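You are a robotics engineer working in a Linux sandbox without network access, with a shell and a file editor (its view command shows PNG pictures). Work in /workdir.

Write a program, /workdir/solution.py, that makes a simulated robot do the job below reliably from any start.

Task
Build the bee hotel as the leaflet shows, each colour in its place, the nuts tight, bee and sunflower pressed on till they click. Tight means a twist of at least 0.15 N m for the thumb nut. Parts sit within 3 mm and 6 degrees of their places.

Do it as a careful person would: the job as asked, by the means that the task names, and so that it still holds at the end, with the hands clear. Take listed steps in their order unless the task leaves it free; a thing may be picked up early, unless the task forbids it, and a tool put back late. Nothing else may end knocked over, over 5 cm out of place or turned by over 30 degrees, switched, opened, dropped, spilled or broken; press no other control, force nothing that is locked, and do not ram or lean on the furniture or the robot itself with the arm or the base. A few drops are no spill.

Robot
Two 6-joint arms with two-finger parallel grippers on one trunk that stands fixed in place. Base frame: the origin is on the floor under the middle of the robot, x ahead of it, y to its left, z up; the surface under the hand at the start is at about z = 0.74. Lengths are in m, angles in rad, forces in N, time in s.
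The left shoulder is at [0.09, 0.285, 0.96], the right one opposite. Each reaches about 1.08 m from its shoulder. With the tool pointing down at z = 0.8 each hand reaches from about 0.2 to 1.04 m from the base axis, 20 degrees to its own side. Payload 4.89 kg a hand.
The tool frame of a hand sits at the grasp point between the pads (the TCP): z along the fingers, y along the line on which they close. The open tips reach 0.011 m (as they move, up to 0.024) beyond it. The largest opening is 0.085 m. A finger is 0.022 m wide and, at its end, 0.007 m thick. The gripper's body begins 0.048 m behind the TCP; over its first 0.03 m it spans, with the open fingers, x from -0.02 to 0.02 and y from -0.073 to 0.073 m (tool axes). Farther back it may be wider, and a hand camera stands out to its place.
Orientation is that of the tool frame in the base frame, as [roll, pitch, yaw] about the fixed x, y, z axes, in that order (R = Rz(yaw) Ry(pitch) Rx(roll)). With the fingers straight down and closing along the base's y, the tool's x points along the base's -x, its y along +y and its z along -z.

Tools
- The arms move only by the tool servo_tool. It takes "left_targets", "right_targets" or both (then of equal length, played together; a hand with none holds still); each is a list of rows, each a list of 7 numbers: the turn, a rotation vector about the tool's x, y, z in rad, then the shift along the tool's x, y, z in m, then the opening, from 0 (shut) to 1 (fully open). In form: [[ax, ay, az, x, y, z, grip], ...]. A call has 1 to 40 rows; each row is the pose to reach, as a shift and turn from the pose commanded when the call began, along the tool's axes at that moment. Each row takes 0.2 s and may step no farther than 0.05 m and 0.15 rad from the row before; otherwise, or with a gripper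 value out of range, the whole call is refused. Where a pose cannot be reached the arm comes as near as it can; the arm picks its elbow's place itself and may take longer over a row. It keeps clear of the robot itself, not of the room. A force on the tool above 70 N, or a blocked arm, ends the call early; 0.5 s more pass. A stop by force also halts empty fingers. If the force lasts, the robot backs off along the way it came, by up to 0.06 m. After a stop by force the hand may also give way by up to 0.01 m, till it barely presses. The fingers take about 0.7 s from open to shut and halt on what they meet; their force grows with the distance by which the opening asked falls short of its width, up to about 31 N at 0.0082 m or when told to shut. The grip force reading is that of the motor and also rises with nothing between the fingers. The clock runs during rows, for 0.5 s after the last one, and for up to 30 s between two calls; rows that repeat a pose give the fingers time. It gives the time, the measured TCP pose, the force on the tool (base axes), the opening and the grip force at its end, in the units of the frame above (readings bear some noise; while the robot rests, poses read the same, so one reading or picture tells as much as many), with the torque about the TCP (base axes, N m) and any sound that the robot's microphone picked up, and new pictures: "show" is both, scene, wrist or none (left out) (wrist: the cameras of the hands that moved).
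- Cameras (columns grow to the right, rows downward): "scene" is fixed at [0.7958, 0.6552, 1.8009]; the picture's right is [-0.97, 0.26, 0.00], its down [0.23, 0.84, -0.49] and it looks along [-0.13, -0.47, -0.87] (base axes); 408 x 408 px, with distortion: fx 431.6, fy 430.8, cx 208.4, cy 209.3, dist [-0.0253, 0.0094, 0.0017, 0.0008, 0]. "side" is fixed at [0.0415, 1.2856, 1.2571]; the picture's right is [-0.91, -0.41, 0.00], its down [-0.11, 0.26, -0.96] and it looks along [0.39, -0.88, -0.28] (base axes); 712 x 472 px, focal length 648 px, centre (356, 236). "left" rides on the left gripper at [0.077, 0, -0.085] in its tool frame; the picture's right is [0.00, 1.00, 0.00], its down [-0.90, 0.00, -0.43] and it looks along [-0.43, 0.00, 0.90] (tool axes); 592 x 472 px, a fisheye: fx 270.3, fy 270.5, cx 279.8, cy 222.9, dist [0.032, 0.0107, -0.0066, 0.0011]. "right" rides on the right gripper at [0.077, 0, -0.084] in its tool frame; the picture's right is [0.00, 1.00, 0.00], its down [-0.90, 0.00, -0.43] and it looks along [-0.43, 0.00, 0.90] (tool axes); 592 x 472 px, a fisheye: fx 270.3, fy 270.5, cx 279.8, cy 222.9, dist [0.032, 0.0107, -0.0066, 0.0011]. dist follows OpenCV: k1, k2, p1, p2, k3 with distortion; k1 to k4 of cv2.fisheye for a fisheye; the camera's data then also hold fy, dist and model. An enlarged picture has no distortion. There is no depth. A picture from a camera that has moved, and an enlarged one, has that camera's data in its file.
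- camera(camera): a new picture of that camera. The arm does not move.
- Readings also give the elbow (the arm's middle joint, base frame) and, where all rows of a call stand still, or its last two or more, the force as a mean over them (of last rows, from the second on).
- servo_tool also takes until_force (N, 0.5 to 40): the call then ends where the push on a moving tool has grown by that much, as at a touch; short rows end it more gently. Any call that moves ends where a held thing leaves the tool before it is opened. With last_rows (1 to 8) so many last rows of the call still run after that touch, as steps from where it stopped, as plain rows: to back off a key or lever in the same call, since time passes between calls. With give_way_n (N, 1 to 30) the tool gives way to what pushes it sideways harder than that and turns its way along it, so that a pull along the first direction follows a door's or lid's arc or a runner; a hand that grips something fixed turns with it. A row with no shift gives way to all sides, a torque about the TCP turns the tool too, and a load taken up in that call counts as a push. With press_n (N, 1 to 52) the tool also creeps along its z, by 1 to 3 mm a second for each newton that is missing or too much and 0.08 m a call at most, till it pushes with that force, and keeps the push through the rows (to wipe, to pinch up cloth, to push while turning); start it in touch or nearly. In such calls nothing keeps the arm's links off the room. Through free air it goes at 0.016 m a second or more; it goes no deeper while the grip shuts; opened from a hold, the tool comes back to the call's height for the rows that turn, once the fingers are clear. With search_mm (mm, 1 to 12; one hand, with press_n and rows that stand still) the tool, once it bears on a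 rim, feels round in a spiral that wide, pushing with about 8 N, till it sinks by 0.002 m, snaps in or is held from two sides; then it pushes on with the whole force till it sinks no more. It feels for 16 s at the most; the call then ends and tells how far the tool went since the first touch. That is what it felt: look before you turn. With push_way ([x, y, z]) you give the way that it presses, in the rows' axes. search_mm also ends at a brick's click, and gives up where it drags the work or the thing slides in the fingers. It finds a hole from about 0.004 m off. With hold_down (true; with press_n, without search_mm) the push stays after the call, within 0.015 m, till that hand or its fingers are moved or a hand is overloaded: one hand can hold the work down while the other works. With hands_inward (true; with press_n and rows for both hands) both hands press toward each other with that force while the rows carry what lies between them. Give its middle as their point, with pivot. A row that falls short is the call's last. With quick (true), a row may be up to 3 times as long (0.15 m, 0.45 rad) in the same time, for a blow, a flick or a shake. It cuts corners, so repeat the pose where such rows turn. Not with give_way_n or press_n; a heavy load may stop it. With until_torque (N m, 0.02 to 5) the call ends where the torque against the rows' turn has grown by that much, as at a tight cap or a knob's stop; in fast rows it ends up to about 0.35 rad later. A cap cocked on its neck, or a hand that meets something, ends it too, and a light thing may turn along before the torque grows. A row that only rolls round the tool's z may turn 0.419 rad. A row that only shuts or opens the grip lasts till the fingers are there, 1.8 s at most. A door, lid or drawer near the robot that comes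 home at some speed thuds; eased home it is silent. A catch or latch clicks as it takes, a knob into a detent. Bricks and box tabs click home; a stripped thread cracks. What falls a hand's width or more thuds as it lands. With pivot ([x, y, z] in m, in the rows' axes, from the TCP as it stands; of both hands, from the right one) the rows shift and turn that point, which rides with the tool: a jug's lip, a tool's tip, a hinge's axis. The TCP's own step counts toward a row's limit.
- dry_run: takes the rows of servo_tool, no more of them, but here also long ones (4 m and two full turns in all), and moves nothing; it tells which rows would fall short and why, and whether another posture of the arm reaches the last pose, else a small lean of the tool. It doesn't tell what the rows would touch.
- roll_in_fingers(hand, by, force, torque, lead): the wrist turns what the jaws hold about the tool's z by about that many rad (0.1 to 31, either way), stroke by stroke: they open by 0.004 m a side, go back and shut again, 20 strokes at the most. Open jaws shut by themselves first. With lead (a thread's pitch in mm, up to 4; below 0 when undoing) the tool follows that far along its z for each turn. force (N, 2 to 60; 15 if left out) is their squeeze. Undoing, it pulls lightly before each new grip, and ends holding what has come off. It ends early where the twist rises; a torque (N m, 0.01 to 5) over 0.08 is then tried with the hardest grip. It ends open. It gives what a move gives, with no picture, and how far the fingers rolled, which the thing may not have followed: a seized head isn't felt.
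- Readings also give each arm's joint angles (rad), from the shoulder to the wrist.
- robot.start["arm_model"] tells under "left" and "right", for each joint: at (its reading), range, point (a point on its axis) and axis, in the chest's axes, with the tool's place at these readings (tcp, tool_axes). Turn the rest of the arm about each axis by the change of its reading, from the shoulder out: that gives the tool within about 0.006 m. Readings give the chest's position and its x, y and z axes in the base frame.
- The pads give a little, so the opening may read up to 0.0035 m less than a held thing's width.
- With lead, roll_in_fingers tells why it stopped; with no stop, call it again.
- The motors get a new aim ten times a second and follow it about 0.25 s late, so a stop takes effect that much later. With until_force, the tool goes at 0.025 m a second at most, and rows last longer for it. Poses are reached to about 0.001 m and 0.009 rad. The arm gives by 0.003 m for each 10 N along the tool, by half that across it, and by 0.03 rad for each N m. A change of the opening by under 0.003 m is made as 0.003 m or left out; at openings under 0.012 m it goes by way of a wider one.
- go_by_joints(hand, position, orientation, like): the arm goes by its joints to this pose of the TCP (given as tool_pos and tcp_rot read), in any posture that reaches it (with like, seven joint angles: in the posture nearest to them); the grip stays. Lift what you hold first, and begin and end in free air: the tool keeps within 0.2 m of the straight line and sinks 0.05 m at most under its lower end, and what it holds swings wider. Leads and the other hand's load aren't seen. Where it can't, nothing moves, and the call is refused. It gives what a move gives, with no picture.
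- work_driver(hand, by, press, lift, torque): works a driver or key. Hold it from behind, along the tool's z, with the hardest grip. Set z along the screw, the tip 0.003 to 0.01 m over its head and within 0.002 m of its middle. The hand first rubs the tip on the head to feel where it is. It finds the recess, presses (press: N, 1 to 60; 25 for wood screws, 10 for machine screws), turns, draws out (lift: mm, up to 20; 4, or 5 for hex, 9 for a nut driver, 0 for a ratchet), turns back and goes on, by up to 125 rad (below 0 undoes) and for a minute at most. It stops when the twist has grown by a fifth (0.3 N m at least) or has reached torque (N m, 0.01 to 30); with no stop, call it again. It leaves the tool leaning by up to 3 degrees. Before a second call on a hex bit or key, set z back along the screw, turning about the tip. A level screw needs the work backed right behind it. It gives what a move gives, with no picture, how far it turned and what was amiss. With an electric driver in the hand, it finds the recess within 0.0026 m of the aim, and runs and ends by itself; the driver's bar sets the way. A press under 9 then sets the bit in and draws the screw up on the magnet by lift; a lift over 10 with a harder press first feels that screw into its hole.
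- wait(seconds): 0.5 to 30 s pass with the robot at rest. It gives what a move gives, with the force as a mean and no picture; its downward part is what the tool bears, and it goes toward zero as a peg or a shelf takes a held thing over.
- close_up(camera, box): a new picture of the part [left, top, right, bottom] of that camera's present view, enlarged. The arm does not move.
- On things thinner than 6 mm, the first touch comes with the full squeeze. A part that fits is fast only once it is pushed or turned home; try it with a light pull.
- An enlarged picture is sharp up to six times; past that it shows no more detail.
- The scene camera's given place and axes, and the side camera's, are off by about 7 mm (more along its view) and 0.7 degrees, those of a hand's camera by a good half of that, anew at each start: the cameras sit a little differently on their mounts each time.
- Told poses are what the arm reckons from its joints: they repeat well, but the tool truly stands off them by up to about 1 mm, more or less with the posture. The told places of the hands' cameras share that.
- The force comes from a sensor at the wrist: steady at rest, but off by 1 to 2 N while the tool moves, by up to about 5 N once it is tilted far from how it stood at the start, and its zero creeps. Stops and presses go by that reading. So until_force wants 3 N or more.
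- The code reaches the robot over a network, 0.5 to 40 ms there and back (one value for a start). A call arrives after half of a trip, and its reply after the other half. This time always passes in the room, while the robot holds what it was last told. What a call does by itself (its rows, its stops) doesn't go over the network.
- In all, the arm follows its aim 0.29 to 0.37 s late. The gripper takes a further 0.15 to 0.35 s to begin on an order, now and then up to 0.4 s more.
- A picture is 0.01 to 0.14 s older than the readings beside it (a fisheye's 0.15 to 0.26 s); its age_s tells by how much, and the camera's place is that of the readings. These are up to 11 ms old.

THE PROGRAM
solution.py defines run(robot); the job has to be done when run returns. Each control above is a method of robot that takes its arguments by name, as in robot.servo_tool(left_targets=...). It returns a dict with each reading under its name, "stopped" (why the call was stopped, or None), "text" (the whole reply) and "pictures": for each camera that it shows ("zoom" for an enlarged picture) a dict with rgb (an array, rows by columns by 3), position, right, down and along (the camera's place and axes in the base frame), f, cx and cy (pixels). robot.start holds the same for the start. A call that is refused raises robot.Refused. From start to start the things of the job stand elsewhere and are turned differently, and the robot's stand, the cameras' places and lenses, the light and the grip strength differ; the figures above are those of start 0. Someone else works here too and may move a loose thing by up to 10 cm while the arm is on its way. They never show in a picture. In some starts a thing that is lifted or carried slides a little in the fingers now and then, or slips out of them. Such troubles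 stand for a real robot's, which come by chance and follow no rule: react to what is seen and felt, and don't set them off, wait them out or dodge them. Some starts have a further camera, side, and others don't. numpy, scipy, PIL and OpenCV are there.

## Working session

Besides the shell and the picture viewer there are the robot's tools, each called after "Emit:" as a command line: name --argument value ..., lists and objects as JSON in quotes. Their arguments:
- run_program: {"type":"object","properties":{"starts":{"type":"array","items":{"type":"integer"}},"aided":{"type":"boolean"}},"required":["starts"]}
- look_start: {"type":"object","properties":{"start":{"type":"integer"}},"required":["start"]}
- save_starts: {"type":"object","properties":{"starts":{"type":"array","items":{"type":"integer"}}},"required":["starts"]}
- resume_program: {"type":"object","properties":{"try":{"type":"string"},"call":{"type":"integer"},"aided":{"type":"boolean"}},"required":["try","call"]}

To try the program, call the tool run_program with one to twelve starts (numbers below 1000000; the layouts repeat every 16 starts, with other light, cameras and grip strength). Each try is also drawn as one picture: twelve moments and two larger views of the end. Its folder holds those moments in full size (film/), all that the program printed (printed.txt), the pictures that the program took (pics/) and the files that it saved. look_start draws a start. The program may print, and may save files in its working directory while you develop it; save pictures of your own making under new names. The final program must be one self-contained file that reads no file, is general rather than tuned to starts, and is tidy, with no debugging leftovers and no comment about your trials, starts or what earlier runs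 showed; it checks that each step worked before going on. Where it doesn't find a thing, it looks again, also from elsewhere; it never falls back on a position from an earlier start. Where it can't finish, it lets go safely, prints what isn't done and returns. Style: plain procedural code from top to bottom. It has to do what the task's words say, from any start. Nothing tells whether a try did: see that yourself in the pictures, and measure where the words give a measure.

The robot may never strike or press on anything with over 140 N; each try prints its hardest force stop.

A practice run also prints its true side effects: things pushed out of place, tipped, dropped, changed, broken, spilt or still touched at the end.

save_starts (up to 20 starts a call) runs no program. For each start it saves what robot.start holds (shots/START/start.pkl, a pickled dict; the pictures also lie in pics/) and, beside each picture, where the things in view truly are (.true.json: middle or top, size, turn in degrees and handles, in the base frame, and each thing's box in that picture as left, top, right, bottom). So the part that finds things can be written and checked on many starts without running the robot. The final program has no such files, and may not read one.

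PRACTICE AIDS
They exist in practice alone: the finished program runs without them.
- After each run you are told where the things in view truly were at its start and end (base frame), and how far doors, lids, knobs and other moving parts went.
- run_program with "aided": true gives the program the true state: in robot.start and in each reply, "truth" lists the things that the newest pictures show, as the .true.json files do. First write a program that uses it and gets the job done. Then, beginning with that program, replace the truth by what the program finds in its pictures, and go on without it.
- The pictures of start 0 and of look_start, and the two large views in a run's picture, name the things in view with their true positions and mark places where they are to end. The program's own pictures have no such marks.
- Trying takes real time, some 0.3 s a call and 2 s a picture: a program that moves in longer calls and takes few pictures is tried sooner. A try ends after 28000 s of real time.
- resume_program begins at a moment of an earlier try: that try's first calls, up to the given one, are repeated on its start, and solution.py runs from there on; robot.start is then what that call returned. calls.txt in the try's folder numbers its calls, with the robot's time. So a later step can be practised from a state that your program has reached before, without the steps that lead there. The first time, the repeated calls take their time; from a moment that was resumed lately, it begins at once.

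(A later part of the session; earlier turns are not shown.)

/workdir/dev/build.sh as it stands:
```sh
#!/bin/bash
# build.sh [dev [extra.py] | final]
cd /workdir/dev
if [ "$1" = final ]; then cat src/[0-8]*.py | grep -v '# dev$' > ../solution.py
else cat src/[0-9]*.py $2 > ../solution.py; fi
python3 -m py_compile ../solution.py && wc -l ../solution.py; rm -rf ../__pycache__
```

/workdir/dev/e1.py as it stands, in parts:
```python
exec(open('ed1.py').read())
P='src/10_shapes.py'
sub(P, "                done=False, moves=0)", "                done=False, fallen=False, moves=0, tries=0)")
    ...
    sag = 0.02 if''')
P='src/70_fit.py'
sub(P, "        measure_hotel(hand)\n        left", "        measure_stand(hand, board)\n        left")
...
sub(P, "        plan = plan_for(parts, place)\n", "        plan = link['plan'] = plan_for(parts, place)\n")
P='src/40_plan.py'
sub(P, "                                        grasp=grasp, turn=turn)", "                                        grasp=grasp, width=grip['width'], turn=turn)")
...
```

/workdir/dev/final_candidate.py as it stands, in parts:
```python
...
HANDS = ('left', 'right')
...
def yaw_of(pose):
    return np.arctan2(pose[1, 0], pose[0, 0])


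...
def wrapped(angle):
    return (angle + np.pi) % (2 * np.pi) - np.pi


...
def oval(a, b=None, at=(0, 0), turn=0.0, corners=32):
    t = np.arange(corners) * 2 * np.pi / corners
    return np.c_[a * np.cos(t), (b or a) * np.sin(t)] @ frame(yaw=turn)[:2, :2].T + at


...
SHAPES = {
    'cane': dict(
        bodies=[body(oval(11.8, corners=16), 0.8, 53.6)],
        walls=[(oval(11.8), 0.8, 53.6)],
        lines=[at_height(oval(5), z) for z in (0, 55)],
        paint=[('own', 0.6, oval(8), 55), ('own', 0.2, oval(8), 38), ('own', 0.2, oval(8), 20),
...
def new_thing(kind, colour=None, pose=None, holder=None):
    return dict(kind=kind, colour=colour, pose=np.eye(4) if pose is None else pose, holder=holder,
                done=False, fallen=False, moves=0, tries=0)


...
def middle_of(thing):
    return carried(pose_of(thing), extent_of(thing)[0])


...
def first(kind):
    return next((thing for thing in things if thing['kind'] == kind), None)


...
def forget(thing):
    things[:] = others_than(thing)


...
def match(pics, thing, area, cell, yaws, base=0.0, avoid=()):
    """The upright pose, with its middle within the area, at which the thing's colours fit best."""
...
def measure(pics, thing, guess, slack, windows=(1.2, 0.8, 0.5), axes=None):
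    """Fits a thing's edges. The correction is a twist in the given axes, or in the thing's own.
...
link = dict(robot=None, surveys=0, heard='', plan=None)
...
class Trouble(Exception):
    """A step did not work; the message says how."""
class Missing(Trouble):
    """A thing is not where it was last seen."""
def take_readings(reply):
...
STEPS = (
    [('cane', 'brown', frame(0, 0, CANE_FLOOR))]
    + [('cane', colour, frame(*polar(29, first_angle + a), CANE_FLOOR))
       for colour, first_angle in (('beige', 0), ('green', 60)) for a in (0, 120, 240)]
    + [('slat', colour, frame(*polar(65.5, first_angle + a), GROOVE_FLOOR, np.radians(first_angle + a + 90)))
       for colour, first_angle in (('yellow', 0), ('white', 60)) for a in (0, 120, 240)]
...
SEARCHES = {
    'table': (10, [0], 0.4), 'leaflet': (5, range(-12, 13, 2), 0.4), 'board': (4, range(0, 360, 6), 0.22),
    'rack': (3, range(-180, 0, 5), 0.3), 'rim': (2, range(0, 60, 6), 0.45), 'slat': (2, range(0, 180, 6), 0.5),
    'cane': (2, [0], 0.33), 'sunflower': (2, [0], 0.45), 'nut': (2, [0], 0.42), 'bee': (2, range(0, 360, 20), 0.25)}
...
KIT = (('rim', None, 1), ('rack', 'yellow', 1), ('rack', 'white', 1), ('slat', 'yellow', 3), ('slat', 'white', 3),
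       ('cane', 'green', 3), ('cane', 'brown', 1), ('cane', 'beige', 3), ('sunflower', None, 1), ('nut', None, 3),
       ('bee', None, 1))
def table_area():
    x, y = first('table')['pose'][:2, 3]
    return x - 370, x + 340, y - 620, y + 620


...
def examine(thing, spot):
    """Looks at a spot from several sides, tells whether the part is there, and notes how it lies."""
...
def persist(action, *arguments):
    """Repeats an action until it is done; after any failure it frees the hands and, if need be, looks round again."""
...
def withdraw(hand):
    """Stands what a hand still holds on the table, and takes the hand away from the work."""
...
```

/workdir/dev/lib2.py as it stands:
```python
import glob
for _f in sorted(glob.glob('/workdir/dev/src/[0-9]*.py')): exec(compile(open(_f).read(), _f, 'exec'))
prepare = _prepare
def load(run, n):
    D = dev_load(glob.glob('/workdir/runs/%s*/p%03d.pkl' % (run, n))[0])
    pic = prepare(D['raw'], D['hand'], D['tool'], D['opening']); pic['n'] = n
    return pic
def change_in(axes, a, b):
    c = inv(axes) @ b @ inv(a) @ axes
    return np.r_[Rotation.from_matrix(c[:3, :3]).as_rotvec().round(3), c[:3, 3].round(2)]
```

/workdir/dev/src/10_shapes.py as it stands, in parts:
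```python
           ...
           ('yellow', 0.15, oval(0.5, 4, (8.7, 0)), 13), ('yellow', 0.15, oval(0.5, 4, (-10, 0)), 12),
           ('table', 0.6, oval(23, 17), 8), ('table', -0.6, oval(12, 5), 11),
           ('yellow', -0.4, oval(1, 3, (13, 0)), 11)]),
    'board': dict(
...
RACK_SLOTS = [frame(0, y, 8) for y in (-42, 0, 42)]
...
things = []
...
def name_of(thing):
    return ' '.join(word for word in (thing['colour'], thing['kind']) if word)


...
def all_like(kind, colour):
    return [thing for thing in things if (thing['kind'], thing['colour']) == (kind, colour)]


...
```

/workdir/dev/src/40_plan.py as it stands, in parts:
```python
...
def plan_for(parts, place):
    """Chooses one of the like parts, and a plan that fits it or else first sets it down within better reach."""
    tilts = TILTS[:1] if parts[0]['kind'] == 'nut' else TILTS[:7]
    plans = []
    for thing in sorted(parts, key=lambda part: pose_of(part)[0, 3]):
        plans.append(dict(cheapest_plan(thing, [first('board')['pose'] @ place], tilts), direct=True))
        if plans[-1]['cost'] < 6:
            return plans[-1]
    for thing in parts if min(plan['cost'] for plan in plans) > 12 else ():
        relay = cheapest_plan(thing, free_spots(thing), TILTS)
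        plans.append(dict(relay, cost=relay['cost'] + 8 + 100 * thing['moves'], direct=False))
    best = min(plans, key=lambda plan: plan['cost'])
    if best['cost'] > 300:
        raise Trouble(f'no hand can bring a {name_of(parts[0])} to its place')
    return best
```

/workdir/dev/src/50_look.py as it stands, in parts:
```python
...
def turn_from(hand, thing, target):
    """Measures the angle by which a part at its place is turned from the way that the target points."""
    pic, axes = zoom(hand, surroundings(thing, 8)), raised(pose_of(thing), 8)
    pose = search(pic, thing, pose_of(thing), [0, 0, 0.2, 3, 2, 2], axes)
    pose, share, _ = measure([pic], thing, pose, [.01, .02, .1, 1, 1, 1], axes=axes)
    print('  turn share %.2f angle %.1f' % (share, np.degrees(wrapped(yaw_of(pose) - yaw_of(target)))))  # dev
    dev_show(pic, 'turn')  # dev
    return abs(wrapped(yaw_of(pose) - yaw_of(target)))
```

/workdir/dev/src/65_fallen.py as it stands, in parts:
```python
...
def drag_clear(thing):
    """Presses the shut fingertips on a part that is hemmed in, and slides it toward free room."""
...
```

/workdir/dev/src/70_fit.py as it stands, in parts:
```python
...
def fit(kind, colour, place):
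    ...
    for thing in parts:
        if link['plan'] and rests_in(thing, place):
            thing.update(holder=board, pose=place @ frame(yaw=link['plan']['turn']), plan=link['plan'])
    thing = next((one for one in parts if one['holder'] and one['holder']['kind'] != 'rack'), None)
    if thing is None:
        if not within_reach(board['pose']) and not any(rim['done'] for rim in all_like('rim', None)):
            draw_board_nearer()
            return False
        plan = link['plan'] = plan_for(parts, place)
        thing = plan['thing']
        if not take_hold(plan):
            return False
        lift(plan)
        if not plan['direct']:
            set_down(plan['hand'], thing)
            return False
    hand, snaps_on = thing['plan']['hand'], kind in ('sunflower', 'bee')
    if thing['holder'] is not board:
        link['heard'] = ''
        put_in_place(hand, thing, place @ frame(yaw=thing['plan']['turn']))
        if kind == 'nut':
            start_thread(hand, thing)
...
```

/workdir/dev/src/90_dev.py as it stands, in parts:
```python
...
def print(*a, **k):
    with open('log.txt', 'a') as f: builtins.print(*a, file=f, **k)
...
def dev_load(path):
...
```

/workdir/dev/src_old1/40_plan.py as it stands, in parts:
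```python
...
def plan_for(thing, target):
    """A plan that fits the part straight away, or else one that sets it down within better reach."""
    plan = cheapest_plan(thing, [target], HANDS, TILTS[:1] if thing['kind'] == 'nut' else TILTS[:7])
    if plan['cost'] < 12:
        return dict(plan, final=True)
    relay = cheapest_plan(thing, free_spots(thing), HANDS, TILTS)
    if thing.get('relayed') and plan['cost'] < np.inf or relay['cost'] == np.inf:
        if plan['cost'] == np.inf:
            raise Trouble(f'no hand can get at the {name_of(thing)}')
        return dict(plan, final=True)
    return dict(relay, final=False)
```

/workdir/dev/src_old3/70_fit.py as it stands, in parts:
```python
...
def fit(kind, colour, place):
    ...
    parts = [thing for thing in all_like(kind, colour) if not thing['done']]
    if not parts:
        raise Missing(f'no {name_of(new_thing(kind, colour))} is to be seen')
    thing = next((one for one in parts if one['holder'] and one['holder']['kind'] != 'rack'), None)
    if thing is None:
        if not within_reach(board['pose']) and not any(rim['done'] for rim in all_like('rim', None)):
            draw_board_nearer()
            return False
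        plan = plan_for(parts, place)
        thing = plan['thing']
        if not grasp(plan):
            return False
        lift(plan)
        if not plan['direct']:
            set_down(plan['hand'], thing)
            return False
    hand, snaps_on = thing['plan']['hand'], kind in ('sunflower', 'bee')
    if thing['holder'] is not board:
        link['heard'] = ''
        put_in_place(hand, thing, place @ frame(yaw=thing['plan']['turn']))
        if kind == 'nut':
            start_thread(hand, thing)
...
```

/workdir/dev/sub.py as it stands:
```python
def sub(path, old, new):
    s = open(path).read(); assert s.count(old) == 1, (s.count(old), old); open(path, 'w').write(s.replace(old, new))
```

View /tmp/q.png

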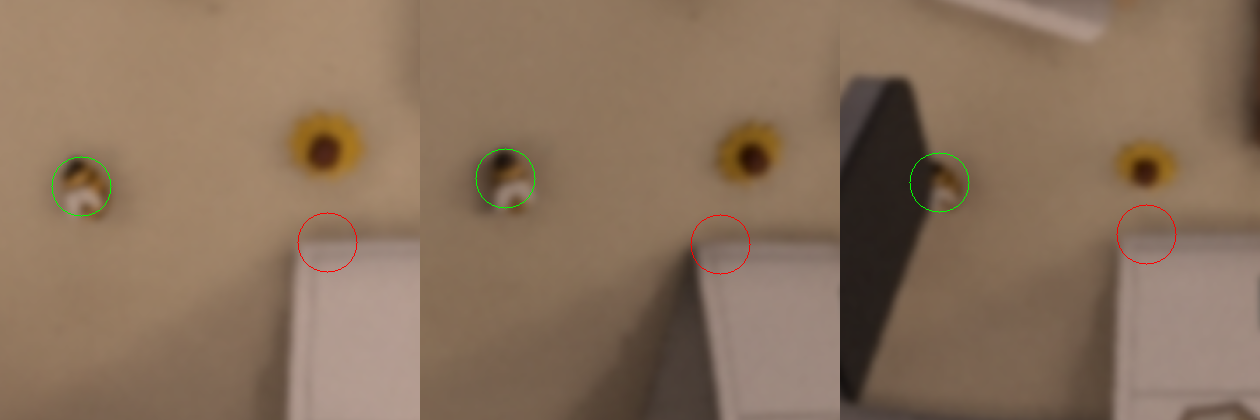

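```bash
cd /workdir/dev; cat > t15.py <<'EOF'
# margins of the survey's search, for a kind, over saved runs
import sys, re, os
exec(open('/workdir/dev/lib2.py').read())
P = builtins.print
base = list(SHAPES['bee']['paint'])
VAR = {'old': base,
       'ring': base + [('white', -0.6, oval(23, 17), 8)],
       'ring2': base + [('white', -0.6, oval(23, 17), 8), ('black', -0.4, oval(23, 17), 8), ('yellow', -0.4, oval(23, 17), 8)]}
dirs = [d for pat in sys.argv[1:] for d in sorted(glob.glob('/workdir/runs/%s_start*' % pat))]
for d in dirs:
    name = os.path.basename(d)
    try:
        pics = []
        for n in range(3, 15):
            D = dev_load('%s/p%03d.pkl' % (d, n)); pics.append(prepare(D['raw'], D['hand'], D['tool'], D['opening']))
        dev_load(sorted(glob.glob(d + '/state*.pkl'))[0])
    except Exception as e:
        P(name, 'skip', e); continue
    bee = first('bee'); avoid = [t for t in things if t['holder'] is None and t is not bee]
    out = []
    for key, paint in VAR.items():
        SHAPES['bee']['paint'] = paint
        s1, p1 = match(pics, bee, table_area(), 2, np.radians(range(0, 360, 20)), avoid=avoid)
        s2, p2 = match(pics, bee, table_area(), 2, np.radians(range(0, 360, 20)), avoid=avoid + [new_thing('sunflower', pose=p1)])
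        out.append('%s %.2f %s / %.2f %s' % (key, s1, p1[:2, 3].astype(int), s2, p2[:2, 3].astype(int)))
    P(name, ' | '.join(out), flush=True)
EOF
nproc; (time python3 t15.py 033 028 > /tmp/m1.txt) 2>&1 | grep real & python3 t15.py 029 030 > /tmp/m2.txt; wait; cat /tmp/m1.txt /tmp/m2.txt
```

```text
2
real	4m22.950s
033_start86 old 0.53 [ 778 -302] / 0.20 [906  20] | ring 0.52 [ 778 -302] / 0.13 [ 754 -470] | ring2 0.52 [ 778 -302] / 0.13 [952 114]
033_start87 old 0.63 [ 666 -328] / 0.33 [ 980 -284] | ring 0.63 [ 666 -328] / 0.14 [ 940 -358] | ring2 0.62 [ 666 -328] / 0.13 [ 980 -300]
033_start88 old 0.54 [ 848 -314] / 0.21 [1014 -300] | ring 0.54 [ 848 -314] / 0.14 [746 524] | ring2 0.54 [ 848 -314] / 0.14 [746 524]
033_start89 old 0.58 [ 740 -346] / 0.16 [ 876 -314] | ring 0.58 [ 740 -346] / 0.14 [ 772 -410] | ring2 0.58 [ 740 -346] / 0.11 [986 188]
033_start90 old 0.58 [586 -36] / 0.26 [1026 -264] | ring 0.58 [586 -36] / 0.18 [854 450] | ring2 0.58 [586 -36] / 0.18 [854 450]
033_start91 old 0.45 [898 -56] / 0.41 [1032 -340] | ring 0.44 [898 -56] / 0.25 [1032 -342] | ring2 0.44 [898 -56] / 0.25 [1032 -342]
033_start92 old 0.50 [ 888 -172] / 0.23 [ 928 -292] | ring 0.50 [ 888 -172] / 0.16 [ 914 -372] | ring2 0.49 [ 888 -172] / 0.12 [904  52]
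033_start93 old 0.44 [ 980 -234] / 0.43 [ 944 -354] | ring 0.43 [ 944 -354] / 0.28 [ 980 -236] | ring2 0.43 [ 944 -354] / 0.28 [ 980 -236]
028_start62 old 0.52 [ 598 -254] / 0.33 [ 884 -372] | ring 0.52 [ 598 -254] / 0.17 [ 924 -442] | ring2 0.52 [ 598 -254] / 0.13 [ 976 -368]
028_start63 old 0.53 [ 636 -424] / 0.23 [878 -20] | ring 0.53 [ 636 -424] / 0.15 [874 312] | ring2 0.53 [ 636 -424] / 0.14 [874 312]
028_start64 old 0.62 [ 672 -368] / 0.37 [ 880 -206] | ring 0.62 [ 672 -368] / 0.22 [ 880 -210] | ring2 0.62 [ 672 -368] / 0.22 [ 880 -210]
028_start65 old 0.37 [926 -84] / 0.25 [ 976 -226] | ring 0.36 [926 -84] / 0.15 [ 880 -274] | ring2 0.36 [926 -84] / 0.12 [864 102]
028_start66 old 0.64 [ 536 -268] / 0.29 [ 914 -174] | ring 0.64 [ 536 -268] / 0.13 [1132  580] | ring2 0.64 [ 536 -268] / 0.13 [1132  580]
028_start67 old 0.62 [ 764 -246] / 0.29 [ 982 -248] | ring 0.61 [ 764 -246] / 0.16 [878  72] | ring2 0.61 [ 764 -246] / 0.15 [848 374]
028_start68 old 0.58 [ 888 -178] / 0.33 [ 932 -388] | ring 0.58 [ 888 -178] / 0.18 [ 932 -394] | ring2 0.58 [ 888 -178] / 0.18 [ 932 -394]
028_start69 old 0.56 [ 806 -310] / 0.24 [898  64] | ring 0.56 [ 806 -310] / 0.13 [778 116] | ring2 0.56 [ 806 -310] / 0.12 [792 426]
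029_start70 old 0.56 [ 778 -302] / 0.23 [ 914 -366] | ring 0.55 [ 778 -302] / 0.14 [ 768 -450] | ring2 0.55 [ 778 -302] / 0.13 [950 116]
029_start71 old 0.60 [ 666 -326] / 0.34 [ 980 -280] | ring 0.59 [ 666 -326] / 0.15 [ 980 -298] | ring2 0.59 [ 666 -326] / 0.15 [ 980 -298]
029_start72 old 0.52 [ 848 -314] / 0.23 [1012 -300] | ring 0.52 [ 848 -314] / 0.14 [742 524] | ring2 0.52 [ 848 -314] / 0.14 [742 524]
029_start73 old 0.62 [ 740 -348] / 0.19 [ 936 -364] | ring 0.61 [ 740 -348] / 0.14 [ 788 -394] | ring2 0.61 [ 740 -348] / 0.11 [794 400]
029_start74 old 0.54 [586 -36] / 0.28 [998 170] | ring 0.53 [586 -36] / 0.16 [858 452] | ring2 0.53 [586 -36] / 0.16 [856 456]
029_start75 old 0.43 [898 -56] / 0.22 [ 848 -344] | ring 0.42 [898 -56] / 0.16 [ 878 -238] | ring2 0.42 [898 -56] / 0.12 [ 878 -238]
029_start76 old 0.53 [ 888 -174] / 0.34 [1044  114] | ring 0.53 [ 888 -174] / 0.17 [ 922 -366] | ring2 0.53 [ 888 -174] / 0.12 [ 922 -366]
029_start77 old 0.46 [ 942 -354] / 0.36 [972 154] | ring 0.45 [ 942 -354] / 0.21 [972 158] | ring2 0.45 [ 942 -354] / 0.21 [972 158]
030_start78 old 0.54 [ 598 -256] / 0.34 [ 884 -376] | ring 0.54 [ 598 -256] / 0.16 [ 884 -380] | ring2 0.54 [ 598 -256] / 0.13 [ 884 -380]
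030_start79 old 0.56 [ 636 -424] / 0.26 [ 882 -226] | ring 0.55 [ 636 -424] / 0.14 [878 316] | ring2 0.55 [ 636 -424] / 0.14 [878 316]
030_start80 old 0.59 [ 670 -370] / 0.45 [878 184] | ring 0.59 [ 670 -370] / 0.29 [878 186] | ring2 0.59 [ 670 -370] / 0.29 [878 186]
030_start81 old 0.40 [928 -84] / 0.22 [1062 -314] | ring 0.40 [928 -84] / 0.15 [ 884 -264] | ring2 0.40 [928 -84] / 0.12 [866 270]
030_start82 old 0.62 [ 538 -266] / 0.28 [ 914 -234] | ring 0.62 [ 538 -266] / 0.13 [946 236] | ring2 0.62 [ 538 -266] / 0.12 [886 294]
030_start83 old 0.58 [ 764 -248] / 0.24 [982 184] | ring 0.57 [ 764 -248] / 0.15 [848 372] | ring2 0.57 [ 764 -248] / 0.15 [848 372]
030_start84 old 0.54 [ 888 -180] / 0.18 [ 926 -354] | ring 0.54 [ 888 -180] / 0.14 [ 832 -340] | ring2 0.54 [ 888 -180] / 0.13 [842 162]
030_start85 old 0.53 [ 804 -312] / 0.16 [ 928 -364] | ring 0.53 [ 804 -312] / 0.13 [ 640 -114] | ring2 0.53 [ 804 -312] / 0.12 [794 426]
```

```bash
cd /workdir/dev; python3 - <<'EOF'
from sub import sub
sub('src/10_shapes.py', """           ('table', 0.6, oval(23, 17), 8), ('table', -0.6, oval(12, 5), 11),
           ('yellow', -0.4, oval(1, 3, (13, 0)), 11)]),""", """           ('table', 0.6, oval(23, 17), 8), ('table', -0.6, oval(12, 5), 11),
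           ('white', -1.0, oval(23, 17), 8), ('yellow', -0.4, oval(1, 3, (13, 0)), 11)]),""")
EOF
cat > t16.py <<'EOF'
# margins of the survey's search over saved runs: least true score / best false score, per kind
import sys, re, os
exec(open('/workdir/dev/lib2.py').read())
P = builtins.print
dirs = [d for pat in sys.argv[1:] for d in sorted(glob.glob('/workdir/runs/%s_start*' % pat))]
for d in dirs:
    name = os.path.basename(d)
    pics = []
    for n in range(3, 15):
        D = dev_load('%s/p%03d.pkl' % (d, n)); pics.append(prepare(D['raw'], D['hand'], D['tool'], D['opening']))
    dev_load(sorted(glob.glob(d + '/state*.pkl'))[0])
    L = open(d + '/log.txt').read().split('[state at')[0]
    out = []
    standing = [t for t in things if t['holder'] is None]
    seen = [t for t in standing if t['kind'] in ('table', 'leaflet', 'board')]
    for kind, colour, count in KIT:
        if kind == 'slat': continue
        thing = new_thing(kind, colour); mine = all_like(kind, colour)
        seen += mine
        true = min(float(v) for v in re.findall(r'find %s ([\d.]+)' % name_of(thing), L))
        extra = [new_thing('slat', colour, slot, thing) for slot in RACK_SLOTS if kind == 'rack']
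        things.extend(extra)
        cell, turns, least = SEARCHES[kind]
        s, p = match(pics, thing, table_area(), cell, np.radians(turns), avoid=seen)
        if extra: del things[-len(extra):]
        out.append('%s%s %.2f/%.2f' % ((colour or '')[:2], kind[:3], true, s))
    P(name[9:], ' '.join(out), flush=True)
EOF
python3 t16.py 033 028 > /tmp/m1.txt 2>&1 & python3 t16.py 029 030 > /tmp/m2.txt 2>&1; wait; cat /tmp/m1.txt /tmp/m2.txt
```

```text
86 rim 0.86/0.86 yerac 0.68/0.27 whrac 0.74/0.29 grcan 0.61/0.13 brcan 0.52/0.23 becan 0.70/0.15 sun 0.72/0.35 nut 0.83/0.15 bee 0.53/0.13
87 rim 0.83/0.83 yerac 0.65/0.22 whrac 0.64/0.29 grcan 0.57/0.16 brcan 0.58/0.23 becan 0.65/0.17 sun 0.68/0.27 nut 0.82/0.32 bee 0.63/0.13
88 rim 0.84/0.84 yerac 0.67/0.25 whrac 0.75/0.26 grcan 0.63/0.18 brcan 0.58/0.15 becan 0.62/0.20 sun 0.74/0.26 nut 0.83/0.15 bee 0.54/0.14
89 rim 0.83/0.83 yerac 0.71/0.23 whrac 0.74/0.31 grcan 0.57/0.17 brcan 0.58/0.15 becan 0.56/0.19 sun 0.73/0.21 nut 0.81/0.14 bee 0.58/0.14
90 rim 0.84/0.84 yerac 0.73/0.25 whrac 0.70/0.27 grcan 0.59/0.20 brcan 0.57/0.19 becan 0.67/0.13 sun 0.75/0.33 nut 0.61/0.23 bee 0.58/0.18
91 rim 0.77/0.77 yerac 0.64/0.23 whrac 0.69/0.30 grcan 0.57/0.25 brcan 0.61/0.13 becan 0.72/0.14 sun 0.75/0.25 nut 0.68/0.36 bee 0.45/0.14
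92 rim 0.80/0.80 yerac 0.66/0.22 whrac 0.74/0.29 grcan 0.57/0.15 brcan 0.52/0.19 becan 0.71/0.13 sun 0.72/0.32 nut 0.79/0.24 bee 0.50/0.16
93 rim 0.85/0.85 yerac 0.67/0.23 whrac 0.72/0.29 grcan 0.58/0.20 brcan 0.58/0.18 becan 0.69/0.16 sun 0.67/0.35 nut 0.80/0.23 bee 0.44/0.43
62 rim 0.81/0.81 yerac 0.63/0.23 whrac 0.65/0.30 grcan 0.62/0.22 brcan 0.62/0.17 becan 0.64/0.13 sun 0.69/0.28 nut 0.81/0.27 bee 0.52/0.16
63 rim 0.81/0.81 yerac 0.67/0.20 whrac 0.70/0.29 grcan 0.60/0.20 brcan 0.48/0.19 becan 0.72/0.14 sun 0.73/0.33 nut 0.85/0.13 bee 0.53/0.14
64 rim 0.79/0.79 yerac 0.69/0.24 whrac 0.72/0.26 grcan 0.61/0.13 brcan 0.63/0.12 becan 0.72/0.16 sun 0.74/0.28 nut 0.89/0.14 bee 0.62/0.14
65 rim 0.76/0.76 yerac 0.66/0.24 whrac 0.71/0.29 grcan 0.64/0.18 brcan 0.54/0.14 becan 0.66/0.15 sun 0.68/0.31 nut 0.82/0.21 bee 0.37/0.14
66 rim 0.76/0.76 yerac 0.68/0.24 whrac 0.65/0.31 grcan 0.55/0.24 brcan 0.67/0.13 becan 0.68/0.14 sun 0.76/0.25 nut 0.84/0.17 bee 0.64/0.13
67 rim 0.83/0.83 yerac 0.71/0.23 whrac 0.71/0.37 grcan 0.59/0.22 brcan 0.57/0.14 becan 0.82/0.17 sun 0.78/0.25 nut 0.87/0.22 bee 0.62/0.15
68 rim 0.74/0.74 yerac 0.70/0.24 whrac 0.73/0.32 grcan 0.62/0.16 brcan 0.58/0.24 becan 0.66/0.24 sun 0.78/0.34 nut 0.88/0.21 bee 0.58/0.15
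69 rim 0.83/0.83 yerac 0.68/0.24 whrac 0.76/0.36 grcan 0.62/0.11 brcan 0.62/0.18 becan 0.74/0.13 sun 0.76/0.35 nut 0.88/0.14 bee 0.56/0.13
70 rim 0.82/0.82 yerac 0.68/0.28 whrac 0.73/0.28 grcan 0.59/0.16 brcan 0.53/0.19 becan 0.67/0.15 sun 0.73/0.35 nut 0.80/0.15 bee 0.56/0.13
71 rim 0.84/0.84 yerac 0.66/0.22 whrac 0.64/0.29 grcan 0.59/0.15 brcan 0.58/0.18 becan 0.68/0.14 sun 0.72/0.25 nut 0.81/0.26 bee 0.60/0.12
72 rim 0.84/0.84 yerac 0.67/0.24 whrac 0.73/0.26 grcan 0.62/0.17 brcan 0.55/0.16 becan 0.56/0.17 sun 0.73/0.28 nut 0.86/0.13 bee 0.52/0.14
73 rim 0.83/0.83 yerac 0.70/0.22 whrac 0.76/0.35 grcan 0.71/0.16 brcan 0.59/0.15 becan 0.63/0.18 sun 0.79/0.26 nut 0.88/0.14 bee 0.62/0.14
74 rim 0.80/0.80 yerac 0.71/0.25 whrac 0.70/0.26 grcan 0.61/0.16 brcan 0.61/0.23 becan 0.69/0.14 sun 0.72/0.33 nut 0.64/0.22 bee 0.54/0.16
75 rim 0.75/0.75 yerac 0.64/0.23 whrac 0.69/0.29 grcan 0.54/0.26 brcan 0.59/0.14 becan 0.74/0.14 sun 0.74/0.26 nut 0.68/0.28 bee 0.43/0.16
76 rim 0.79/0.79 yerac 0.66/0.22 whrac 0.74/0.29 grcan 0.59/0.14 brcan 0.53/0.19 becan 0.74/0.11 sun 0.73/0.31 nut 0.76/0.24 bee 0.53/0.17
77 rim 0.84/0.84 yerac 0.67/0.24 whrac 0.71/0.28 grcan 0.59/0.19 brcan 0.57/0.15 becan 0.71/0.23 sun 0.70/0.33 nut 0.79/0.21 bee 0.46/0.16
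78 rim 0.81/0.81 yerac 0.66/0.24 whrac 0.66/0.29 grcan 0.60/0.18 brcan 0.62/0.13 becan 0.67/0.16 sun 0.75/0.25 nut 0.85/0.24 bee 0.54/0.15
79 rim 0.79/0.79 yerac 0.69/0.24 whrac 0.73/0.28 grcan 0.57/0.16 brcan 0.49/0.19 becan 0.70/0.12 sun 0.72/0.34 nut 0.84/0.10 bee 0.56/0.14
80 rim 0.79/0.79 yerac 0.68/0.24 whrac 0.72/0.27 grcan 0.57/0.16 brcan 0.60/0.13 becan 0.67/0.18 sun 0.70/0.26 nut 0.83/0.12 bee 0.59/0.18
81 rim 0.80/0.80 yerac 0.67/0.24 whrac 0.72/0.29 grcan 0.64/0.16 brcan 0.53/0.16 becan 0.66/0.17 sun 0.73/0.33 nut 0.81/0.21 bee 0.40/0.14
82 rim 0.77/0.77 yerac 0.69/0.24 whrac 0.65/0.29 grcan 0.56/0.22 brcan 0.68/0.15 becan 0.71/0.15 sun 0.75/0.25 nut 0.85/0.16 bee 0.62/0.13
83 rim 0.85/0.85 yerac 0.70/0.24 whrac 0.70/0.38 grcan 0.60/0.18 brcan 0.63/0.14 becan 0.78/0.18 sun 0.71/0.25 nut 0.87/0.14 bee 0.58/0.15
84 rim 0.77/0.77 yerac 0.67/0.24 whrac 0.74/0.30 grcan 0.59/0.16 brcan 0.50/0.20 becan 0.61/0.24 sun 0.75/0.38 nut 0.84/0.15 bee 0.54/0.14
85 rim 0.83/0.83 yerac 0.68/0.23 whrac 0.74/0.37 grcan 0.59/0.12 brcan 0.61/0.19 becan 0.75/0.12 sun 0.71/0.32 nut 0.83/0.12 bee 0.53/0.13
```

```bash
cd /workdir/dev; cat src/65_fallen.py; grep -n "def forget" -A8 src/*.py
```

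```text
# ---------------------------------------------------------------- standing up a part that has fallen

# Where a part can be pinched, however it lies: a frame on it whose y the fingers close along, and the width there.
SLAT_FACES = [(frame(x, 0, 52) @ way, 10.0) for x in (-20, 0, 20) for way in BOTH_WAYS]
SLAT_EDGES = [(frame(x, 0, 33) @ twist([angle, 0, 0, 0, 0, 0]), 66.0)
              for x in (-20, 20) for angle in (np.pi / 2, -np.pi / 2)]
PINCHES = {
    'cane': [(frame(z=z) @ side, 23.6) for z in (28, 40) for side in ANY_SIDE],
    'slat': SLAT_FACES + SLAT_EDGES,
    'rim': [(raised(seat, 6), 32.0) for seat in GRIPS['rim']['seats']],
    'nut': [(raised(side, z), 25.8) for z in (9, 6.2) for side in ANY_SIDE],
    'sunflower': [(raised(side, 10), 15.0) for side in ANY_SIDE]
    + [(frame(z=3, yaw=np.radians(a + 90)), 37.0) for a in range(0, 360, 36)],
    'bee': [(raised(way, 7), 18.0) for way in BOTH_WAYS]
    + [(frame(z=6, yaw=np.pi / 2) @ way, 32.0) for way in BOTH_WAYS],
}
PINCH_SPARE = 13.0


def pinch_at(seat, width, angle):
    return seat @ pointing_down(0, angle) @ frame(z=7 - fingertip_reach(width))


def cheapest_pinch(thing):
    """The best way to take a part as it lies; one that lets the same hand stand it up counts as better."""
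    points, floor = points_of(resting_things()), points_of([thing])[:, 2].min()
    points = points[norm(points - middle_of(thing), axis=1) < 450]
    options = []
    for pose in (thing['pose'] @ flip for flip in same_ways_up(thing)):
        for (seat, width), angle in itertools.product(PINCHES[thing['kind']], ALL_ROUND):
            tool = pose @ pinch_at(seat, width, angle)
            rise = max(0.0, floor + 1.5 - corners_of(tool, gripper_boxes(width)[:2])[:, 2].min())
            if tilt_of(tool) < MOST_TILT and rise * np.cos(tilt_of(tool)) < 5:
                grasp = inv(pose) @ raised(tool, rise)
                short = max(0.0, tilt_of(grasp) - MOST_TILT)
                cost = 3 * tilt_of(tool) ** 2 + 3 * tilt_of(grasp) + 30 * short + 8 * abs(tool[2, 1])
                options += [dict(cost=cost, hand=hand, thing=thing, pose=pose, grasp=grasp, width=width)
                            for hand in HANDS]
    best = dict(cost=np.inf)
    for plan in sorted(options, key=lambda one: one['cost']):
        for back in (0, 20, 45):
            if plan['cost'] < best['cost']:
                tool = plan['pose'] @ plan['grasp'] @ frame(z=-back)
                plan['cost'] += cost_at(plan['hand'], tool, plan['width'] + PINCH_SPARE, points, 80)
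        best = min(best, plan, key=lambda one: one['cost'])
    return best


def pinch(plan):
    """Comes at a fallen part along the fingers, after another look, and shuts them on it."""
    hand, thing = plan['hand'], plan['thing']
    thing['pose'] = plan['pose']
    print('pinch', name_of(thing), hand, plan['width'], 'cost %.1f tilt %.2f after %.2f' % (plan['cost'], tilt_of(plan['pose'] @ plan['grasp']), tilt_of(plan['grasp'])))  # dev
    travel(hand, thing['pose'] @ plan['grasp'] @ frame(z=-45), plan['width'] + PINCH_SPARE)
    pic, axes = zoom(hand, surroundings(thing, 8)), frame(*middle_of(thing))
    pose = search(pic, thing, thing['pose'], [0, 0, 0.05, 3, 3, 0], axes)
    pose, share, hits = measure([pic], thing, pose, [0, 0, .02, 1, 1, 0], axes=axes)
    print('  relook share %.2f hits %d' % (share, hits), (pose - thing['pose'])[:3, 3].round(2))  # dev
    dev_show(pic, 'relook')  # dev
    if share < 0.5 and hits > 0:
        raise Missing(f'the fallen {name_of(thing)} is not where it was')
    thing['pose'] = pose
    move(hand, pose @ plan['grasp'] @ frame(z=-38), 3.0)
    shut_on(plan)


def drag_clear(thing):
    """Presses the shut fingertips on a part that is hemmed in, and slides it toward free room."""
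    own, points = points_of([thing]), points_of([other for other in resting_things() if other is not thing])
    in_the_way = cKDTree(points[points[:, 2] > own[:, 2].min() + 3])
    shift = max((np.r_[polar(35, bearing), 0] for bearing in range(0, 360, 15)),
                key=lambda way: sum(in_the_way.query(own + part * way)[0].min() for part in (0.25, 0.5, 1)))
    middle = middle_of(thing)
    top = own[norm(own[:, :2] - middle[:2], axis=1) < 14][:, 2].max()
    tools = [frame(*middle[:2], top + fingertip_reach(0)) @ pointing_down(yaw) for yaw in ALL_ROUND]
    costs = {(hand, k): sum(cost_at(hand, frame(*part * shift) @ tool, 0, points, 80) for part in (0, 0.5, 1))
             for hand in HANDS for k, tool in enumerate(tools) if not load_of(hands[hand])}
    hand, k = min(costs, key=costs.get)
    if costs[hand, k] == np.inf:
        raise Trouble(f'no hand can get at the fallen {name_of(thing)}')
    print('drag', name_of(thing), hand, shift.round())  # dev
    travel(hand, raised(tools[k], 25), 0.0)
    if move(hand, raised(tools[k], -10), 2.0, until_force=4)['stopped']:
        move(hand, frame(*shift) @ tool_of(hand), 3.0, press_n=6)
    move(hand, raised(tool_of(hand), 30), 5.0)
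    return middle + shift


def hand_over(giver, thing):
    """Passes a slat that is held by its edges to the other hand, which takes it by its faces."""
    taker, side = other_hand(giver), 1 if giver == 'left' else -1
    giver_points = np.vstack([body(oblong(*box[:4]), *box[4:])['points'] for box in gripper_boxes(FULL_OPENING)])
    points = points_of(resting_things())
    meeting = raised(free_spots(thing)[0], 150)[:3, 3]
    best = dict(cost=np.inf)
    for flip, (seat, width), tilt, yaw in itertools.product(same_ways_up(thing), SLAT_FACES, TILTS, (0, 0.5, -0.5)):
        held, grasp = thing['pose'] @ flip, pinch_at(seat, width, tilt)
        turn = Rotation.align_vectors([[0, -side, -1], [0, side, -1]], [held[2, :3], grasp[:3, 2]])[0]
        pose = frame(*meeting, yaw) @ twist([*turn.as_rotvec(), 0, 0, 0]) @ frame(*-extent_of(thing)[0])
        cost = abs(tilt) + abs(yaw)
        if cost < best['cost']:
            cost += 5 * cost_at(taker, pose @ grasp, width + 24, carried(pose @ inv(held), giver_points), 0)
        for hand, tool in ((giver, pose @ inv(held)), (taker, pose @ grasp)):
            if cost < best['cost']:
                cost += cost_at(hand, tool, FULL_OPENING, points, 0) + cost_at(hand, tool @ frame(z=-70), 0, points, 0)
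        if cost < best['cost']:
            best = dict(cost=cost, hand=taker, thing=thing, pose=pose, held=held, grasp=grasp, width=width)
            best['note'] = seat[:3, 3], tilt, yaw  # dev
    if best['cost'] == np.inf:
        raise Trouble('the hands find no place to meet')
    print('hand over', round(best['cost'], 1), best['note'], meeting.round())  # dev
    travel(giver, best['pose'] @ inv(best['held']))
    measure_in_hand(giver, thing)
    thing['pose'] = min((thing['pose'] @ flip for flip in same_ways_up(thing)),
                        key=lambda pose: norm(pose - best['held']))
    thing['plan']['grasp'] = inv(thing['pose'])
    hands[taker]['asked'] = best['width'] + 24
    play(taker, way_to(taker, pose_of(thing) @ best['grasp'] @ frame(z=-70)))
    try:
        shut_on(best)
        note_held(best)
    finally:
        empty = taker if load_of(hands[giver]) else giver
        set_opening(empty, hands[empty]['opening'] + 19)
        move(empty, tool_of(empty) @ frame(z=-70), 8.0)


def stand_up_one():
    """Takes a step toward having the fallen parts upright on the table, and looks at what came of it."""
    thing = next((one for one in things if one['fallen'] and one['holder']), None)
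    for hand, state in hands.items():
        for other in load_of(state):
            if other is not thing:
                set_down(hand, other)
    if thing is None:
        fallen = sorted((one for one in things if one['fallen']), key=lambda one: -middle_of(one)[2])
        plan = min((cheapest_pinch(one) for one in fallen), key=lambda one: one['cost'])
        thing = plan.get('thing', fallen[0])
        if plan['cost'] < np.inf:
            pinch(plan)
            lift(plan)
    if thing['holder'] is None:
        spot = drag_clear(thing)
    else:
        if thing['plan']['width'] == SLAT_EDGES[0][1]:
            hand_over(thing['plan']['hand'], thing)
        set_down(thing['plan']['hand'], thing)
        spot = middle_of(thing)
    if not examine(thing, spot):
        forget(thing)
        raise Missing(f'the {name_of(thing)} is not where it was left')


src/10_shapes.py:257:def forget(thing):
src/10_shapes.py-258-    things[:] = others_than(thing)
src/10_shapes.py-259-
src/10_shapes.py-260-
src/10_shapes.py-261-def others_than(thing):
src/10_shapes.py-262-    return [other for other in things if other is not thing]
src/10_shapes.py-263-
src/10_shapes.py-264-
```

```bash
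cd /workdir/dev; grep -n -B3 -m1 "no hand can bring" ../runs/033_start93/log.txt; sed -n '/^def spread_views/,/^def calibrate/p' src/50_look.py; python3 - <<'EOF'
from sub import sub
sub('src/40_plan.py', """    best = min(plans, key=lambda plan: plan['cost'])
    if best['cost'] > 300:
        raise Trouble(f'no hand can bring a {name_of(parts[0])} to its place')
    return best
""", """    best = min(plans, key=lambda plan: plan['cost'])
    return best if best['cost'] < 300 else None
""")
sub('src/40_plan.py', '''    """Chooses one of the like parts, and a plan that fits it or else first sets it down within better reach."""''',
 '''    """Chooses one of the like parts, and a plan that fits it or first sets it down within better reach, if any."""''')
sub('src/70_fit.py', """        plan = link['plan'] = plan_for(parts, place)
        thing = plan['thing']
""", """        plan = link['plan'] = plan_for(parts, place)
        if plan is None:
            bring_out(parts[0])
            return False
        thing = plan['thing']
""")
sub('src/65_fallen.py', """f'no hand can get at the fallen {name_of(thing)}'""", """f'no hand can get at the {name_of(thing)}'""")
sub('src/65_fallen.py', """def hand_over(giver, thing):""", '''def bring_out(thing):
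    """Makes sure that a part which no hand can take is really there, and slides it toward free room."""
    if thing['holder']:
        raise Trouble(f'no hand can bring the {name_of(thing)} to its place')
    if not (examine(thing, middle_of(thing)) and examine(thing, drag_clear(thing))):
        forget(thing)
        raise Missing(f'the {name_of(thing)} is not where it seemed to be')


def hand_over(giver, thing):''')
EOF
grep -n "link\['plan'\]" src/*.py
```

```text
444-  fitted share 0.95 hits 55 [-0.15  0.3   0.29] [0.95 0.95]
445-      (v168 call 619)
446-  [state at call 619]
447:Trouble: no hand can bring a bee to its place.
def spread_views(hand, point, count):
    """Poses from which a hand's camera sees the point, turned and leaning as differently as the arm allows."""
    points, boxes = points_of(resting_things()), gripper_boxes(FULL_OPENING)
    leans = [(0, 0)] + [polar(lean, bearing) for lean in (0.3, 0.55) for bearing in range(0, 360, 45)]
    poses = [twist([*lean, 0, *point]) @ pointing_down(yaw) @ frame(-25, 0, -185)
             for lean in leans for yaw in np.radians(range(0, 360, 45))]
    poses = [pose for pose in poses if reaches(hand, pose, 12) and clearance(hand, pose, boxes, points) > 30]
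    traits = np.array([np.r_[2.5 * pose[:2, 2], pose[:2, 0]] for pose in poses])
    chosen = [0] if poses else []
    while 0 < len(chosen) < min(count, len(poses)):
        chosen.append(norm(traits[:, None] - traits[chosen], axis=2).min(1).argmax())
    return sorted((poses[k] for k in chosen), key=lambda pose: posture(hand, pose)[2])


def calibrate(hand):
src/70_fit.py:169:        if link['plan'] and rests_in(thing, place):
src/70_fit.py:170:            thing.update(holder=board, pose=place @ frame(yaw=link['plan']['turn']), plan=link['plan'])
src/70_fit.py:176:        plan = link['plan'] = plan_for(parts, place)
```

```bash
cd /workdir/dev; python3 - <<'EOF'
from sub import sub
sub('src/70_fit.py', """        plan = link['plan'] = plan_for(parts, place)
        if plan is None:
            bring_out(parts[0])
            return False
        thing = plan['thing']
""", """        plan = plan_for(parts, place)
        if plan is None:
            bring_out(parts[0])
            return False
        link['plan'], thing = plan, plan['thing']
""")
sub('src/50_look.py', """    pose, share, _ = measure([pic], thing, pose, [.01, .02, .1, 1, 1, 1], axes=axes)
    print('  turn share %.2f angle %.1f' % (share, np.degrees(wrapped(yaw_of(pose) - yaw_of(target)))))  # dev
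""", """    pose = measure([pic], thing, pose, [.01, .02, .1, 1, 1, 1], axes=axes)[0]
    print('  turn angle %.1f' % np.degrees(wrapped(yaw_of(pose) - yaw_of(target))))  # dev
""")
EOF
cat > x11.py <<'EOF'
# practice only: go on with the last step from a saved state
def run(robot):
    link['robot'] = robot
    dev_load('/workdir/runs/033_start93/state0619.pkl')
    take_readings(robot.start)
    persist(fit, *STEPS[-1])
    print('built')
    for hand in HANDS:
        withdraw(hand)
EOF
./build.sh dev x11.py
```

```text
1976 ../solution.py
```

Emit:
resume_program --try "033_start93" --call 619

```text
start 93: the program crashed; ended at 1488 s after 49 calls; force stops 0; side effects: none; picture: runs/034_start93/film.png
truly, at the start (base frame, m): hexagon back board middle [0.843, -0.085, 0.785], turned 87.0 degrees; brown bamboo cane middle [0.817, 0.354, 0.767], turned -74.0 degrees; beige bamboo cane middle [0.613, -0.065, 0.767], turned -128.0 degrees; green bamboo cane middle [0.894, 0.202, 0.767], turned 44.0 degrees; beige bamboo cane middle [0.607, 0.166, 0.767], turned -20.0 degrees; green bamboo cane middle [0.722, 0.414, 0.767], turned -15.0 degrees; beige bamboo cane middle [0.85, 0.438, 0.767], turned -94.0 degrees; green bamboo cane middle [0.883, 0.311, 0.767], turned 69.0 degrees; yellow wall slat middle [0.713, 0.081, 0.781], turned -61.0 degrees; yellow wall slat middle [0.75, 0.102, 0.781], turned -61.0 degrees; yellow wall slat middle [0.786, 0.122, 0.781], turned -61.0 degrees; white wall slat middle [0.7, -0.242, 0.781], turned -110.0 degrees; white wall slat middle [0.74, -0.256, 0.781], turned -110.0 degrees; white wall slat middle [0.779, -0.27, 0.781], turned -110.0 degrees; hexagon rim middle [0.668, -0.481, 0.747],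 turned 30.0 degrees; thumb nut middle [1.003, 0.239, 0.747], turned -173.0 degrees
truly, at the end (base frame, m): hexagon back board middle [0.781, -0.075, 0.785], turned 84.0 degrees; brown bamboo cane middle [0.794, -0.076, 0.783], turned -94.0 degrees; beige bamboo cane middle [0.767, -0.088, 0.783], turned -120.0 degrees; green bamboo cane middle [0.82, -0.064, 0.783], turned -15.0 degrees; beige bamboo cane middle [0.797, -0.047, 0.783], turned -131.0 degrees; green bamboo cane middle [0.771, -0.059, 0.783], turned -72.0 degrees; beige bamboo cane middle [0.817, -0.093, 0.783], turned -129.0 degrees; green bamboo cane middle [0.792, -0.105, 0.783], turned 74.0 degrees; yellow wall slat middle [0.801, -0.011, 0.779], turned 174.0 degrees; yellow wall slat middle [0.734, -0.103, 0.779], turned -66.0 degrees; yellow wall slat middle [0.848, -0.114, 0.779], turned 54.0 degrees; white wall slat middle [0.742, -0.037, 0.779], turned -126.0 degrees; white wall slat middle [0.788, -0.141, 0.779], turned -6.0 degrees; white wall slat middle [0.854, -0.05, 0.779], turned 114.0 degrees; hexagon rim middle [0.794, -0.075, 0.819], turned 84.0 degrees; thumb nut middle [0.83, -0.026, 0.828], turned 63.0 degrees
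Traceback (most recent call last):
  File "solution.py", line 1973, in run
    persist(fit, *STEPS[-1])
    ~~~~~~~^^^^^^^^^^^^^^^^^
  File "solution.py", line 1874, in persist
    raise Trouble(trouble or 'the step makes no headway')
<run_path>.Trouble: no hand can get at the bee
```

```bash
cd /workdir; head -40 runs/034_start93/log.txt | cut -c1-200; ls runs/034_start93 | grep '^x'
```

```text
  shares [ 0.11 -0.03  0.02  0.27  0.33  0.11 -0.03  0.02  0.3   0.32  0.55  0.55  0.3   0.32  0.21  0.18  0.18  0.22 -0.02  0.26]
  examine bee share 0.55 hits 157 middle [ 987.1 -232.6    9.2] lean 2.10 up in part [ 0.31  0.8  -0.51] (x005 call 11)
Trouble: no hand can get at the bee.
  [state at call 11]
Trouble: no hand can get at the bee.
  [state at call 13]
Trouble: no hand can get at the bee.
  [state at call 15]
Trouble: no hand can get at the bee.
  [state at call 17]
Trouble: no hand can get at the bee.
  [state at call 19]
Trouble: no hand can get at the bee.
  [state at call 21]
Trouble: no hand can get at the bee.
  [state at call 23]
Trouble: no hand can get at the bee.
  [state at call 25]
Trouble: no hand can get at the bee.
  [state at call 27]
Trouble: no hand can get at the bee.
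  [state at call 29]
Trouble: no hand can get at the bee.
  [state at call 31]
Trouble: no hand can get at the bee.
  [state at call 33]
Trouble: no hand can get at the bee.
  [state at call 35]
Trouble: no hand can get at the bee.
  [state at call 37]
Trouble: no hand can get at the bee.
  [state at call 39]
Trouble: no hand can get at the bee.
  [state at call 41]
Trouble: no hand can get at the bee.
  [state at call 43]
Trouble: no hand can get at the bee.
  [state at call 45]
Trouble: no hand can get at the bee.
  [state at call 47]
x005.jpg
```

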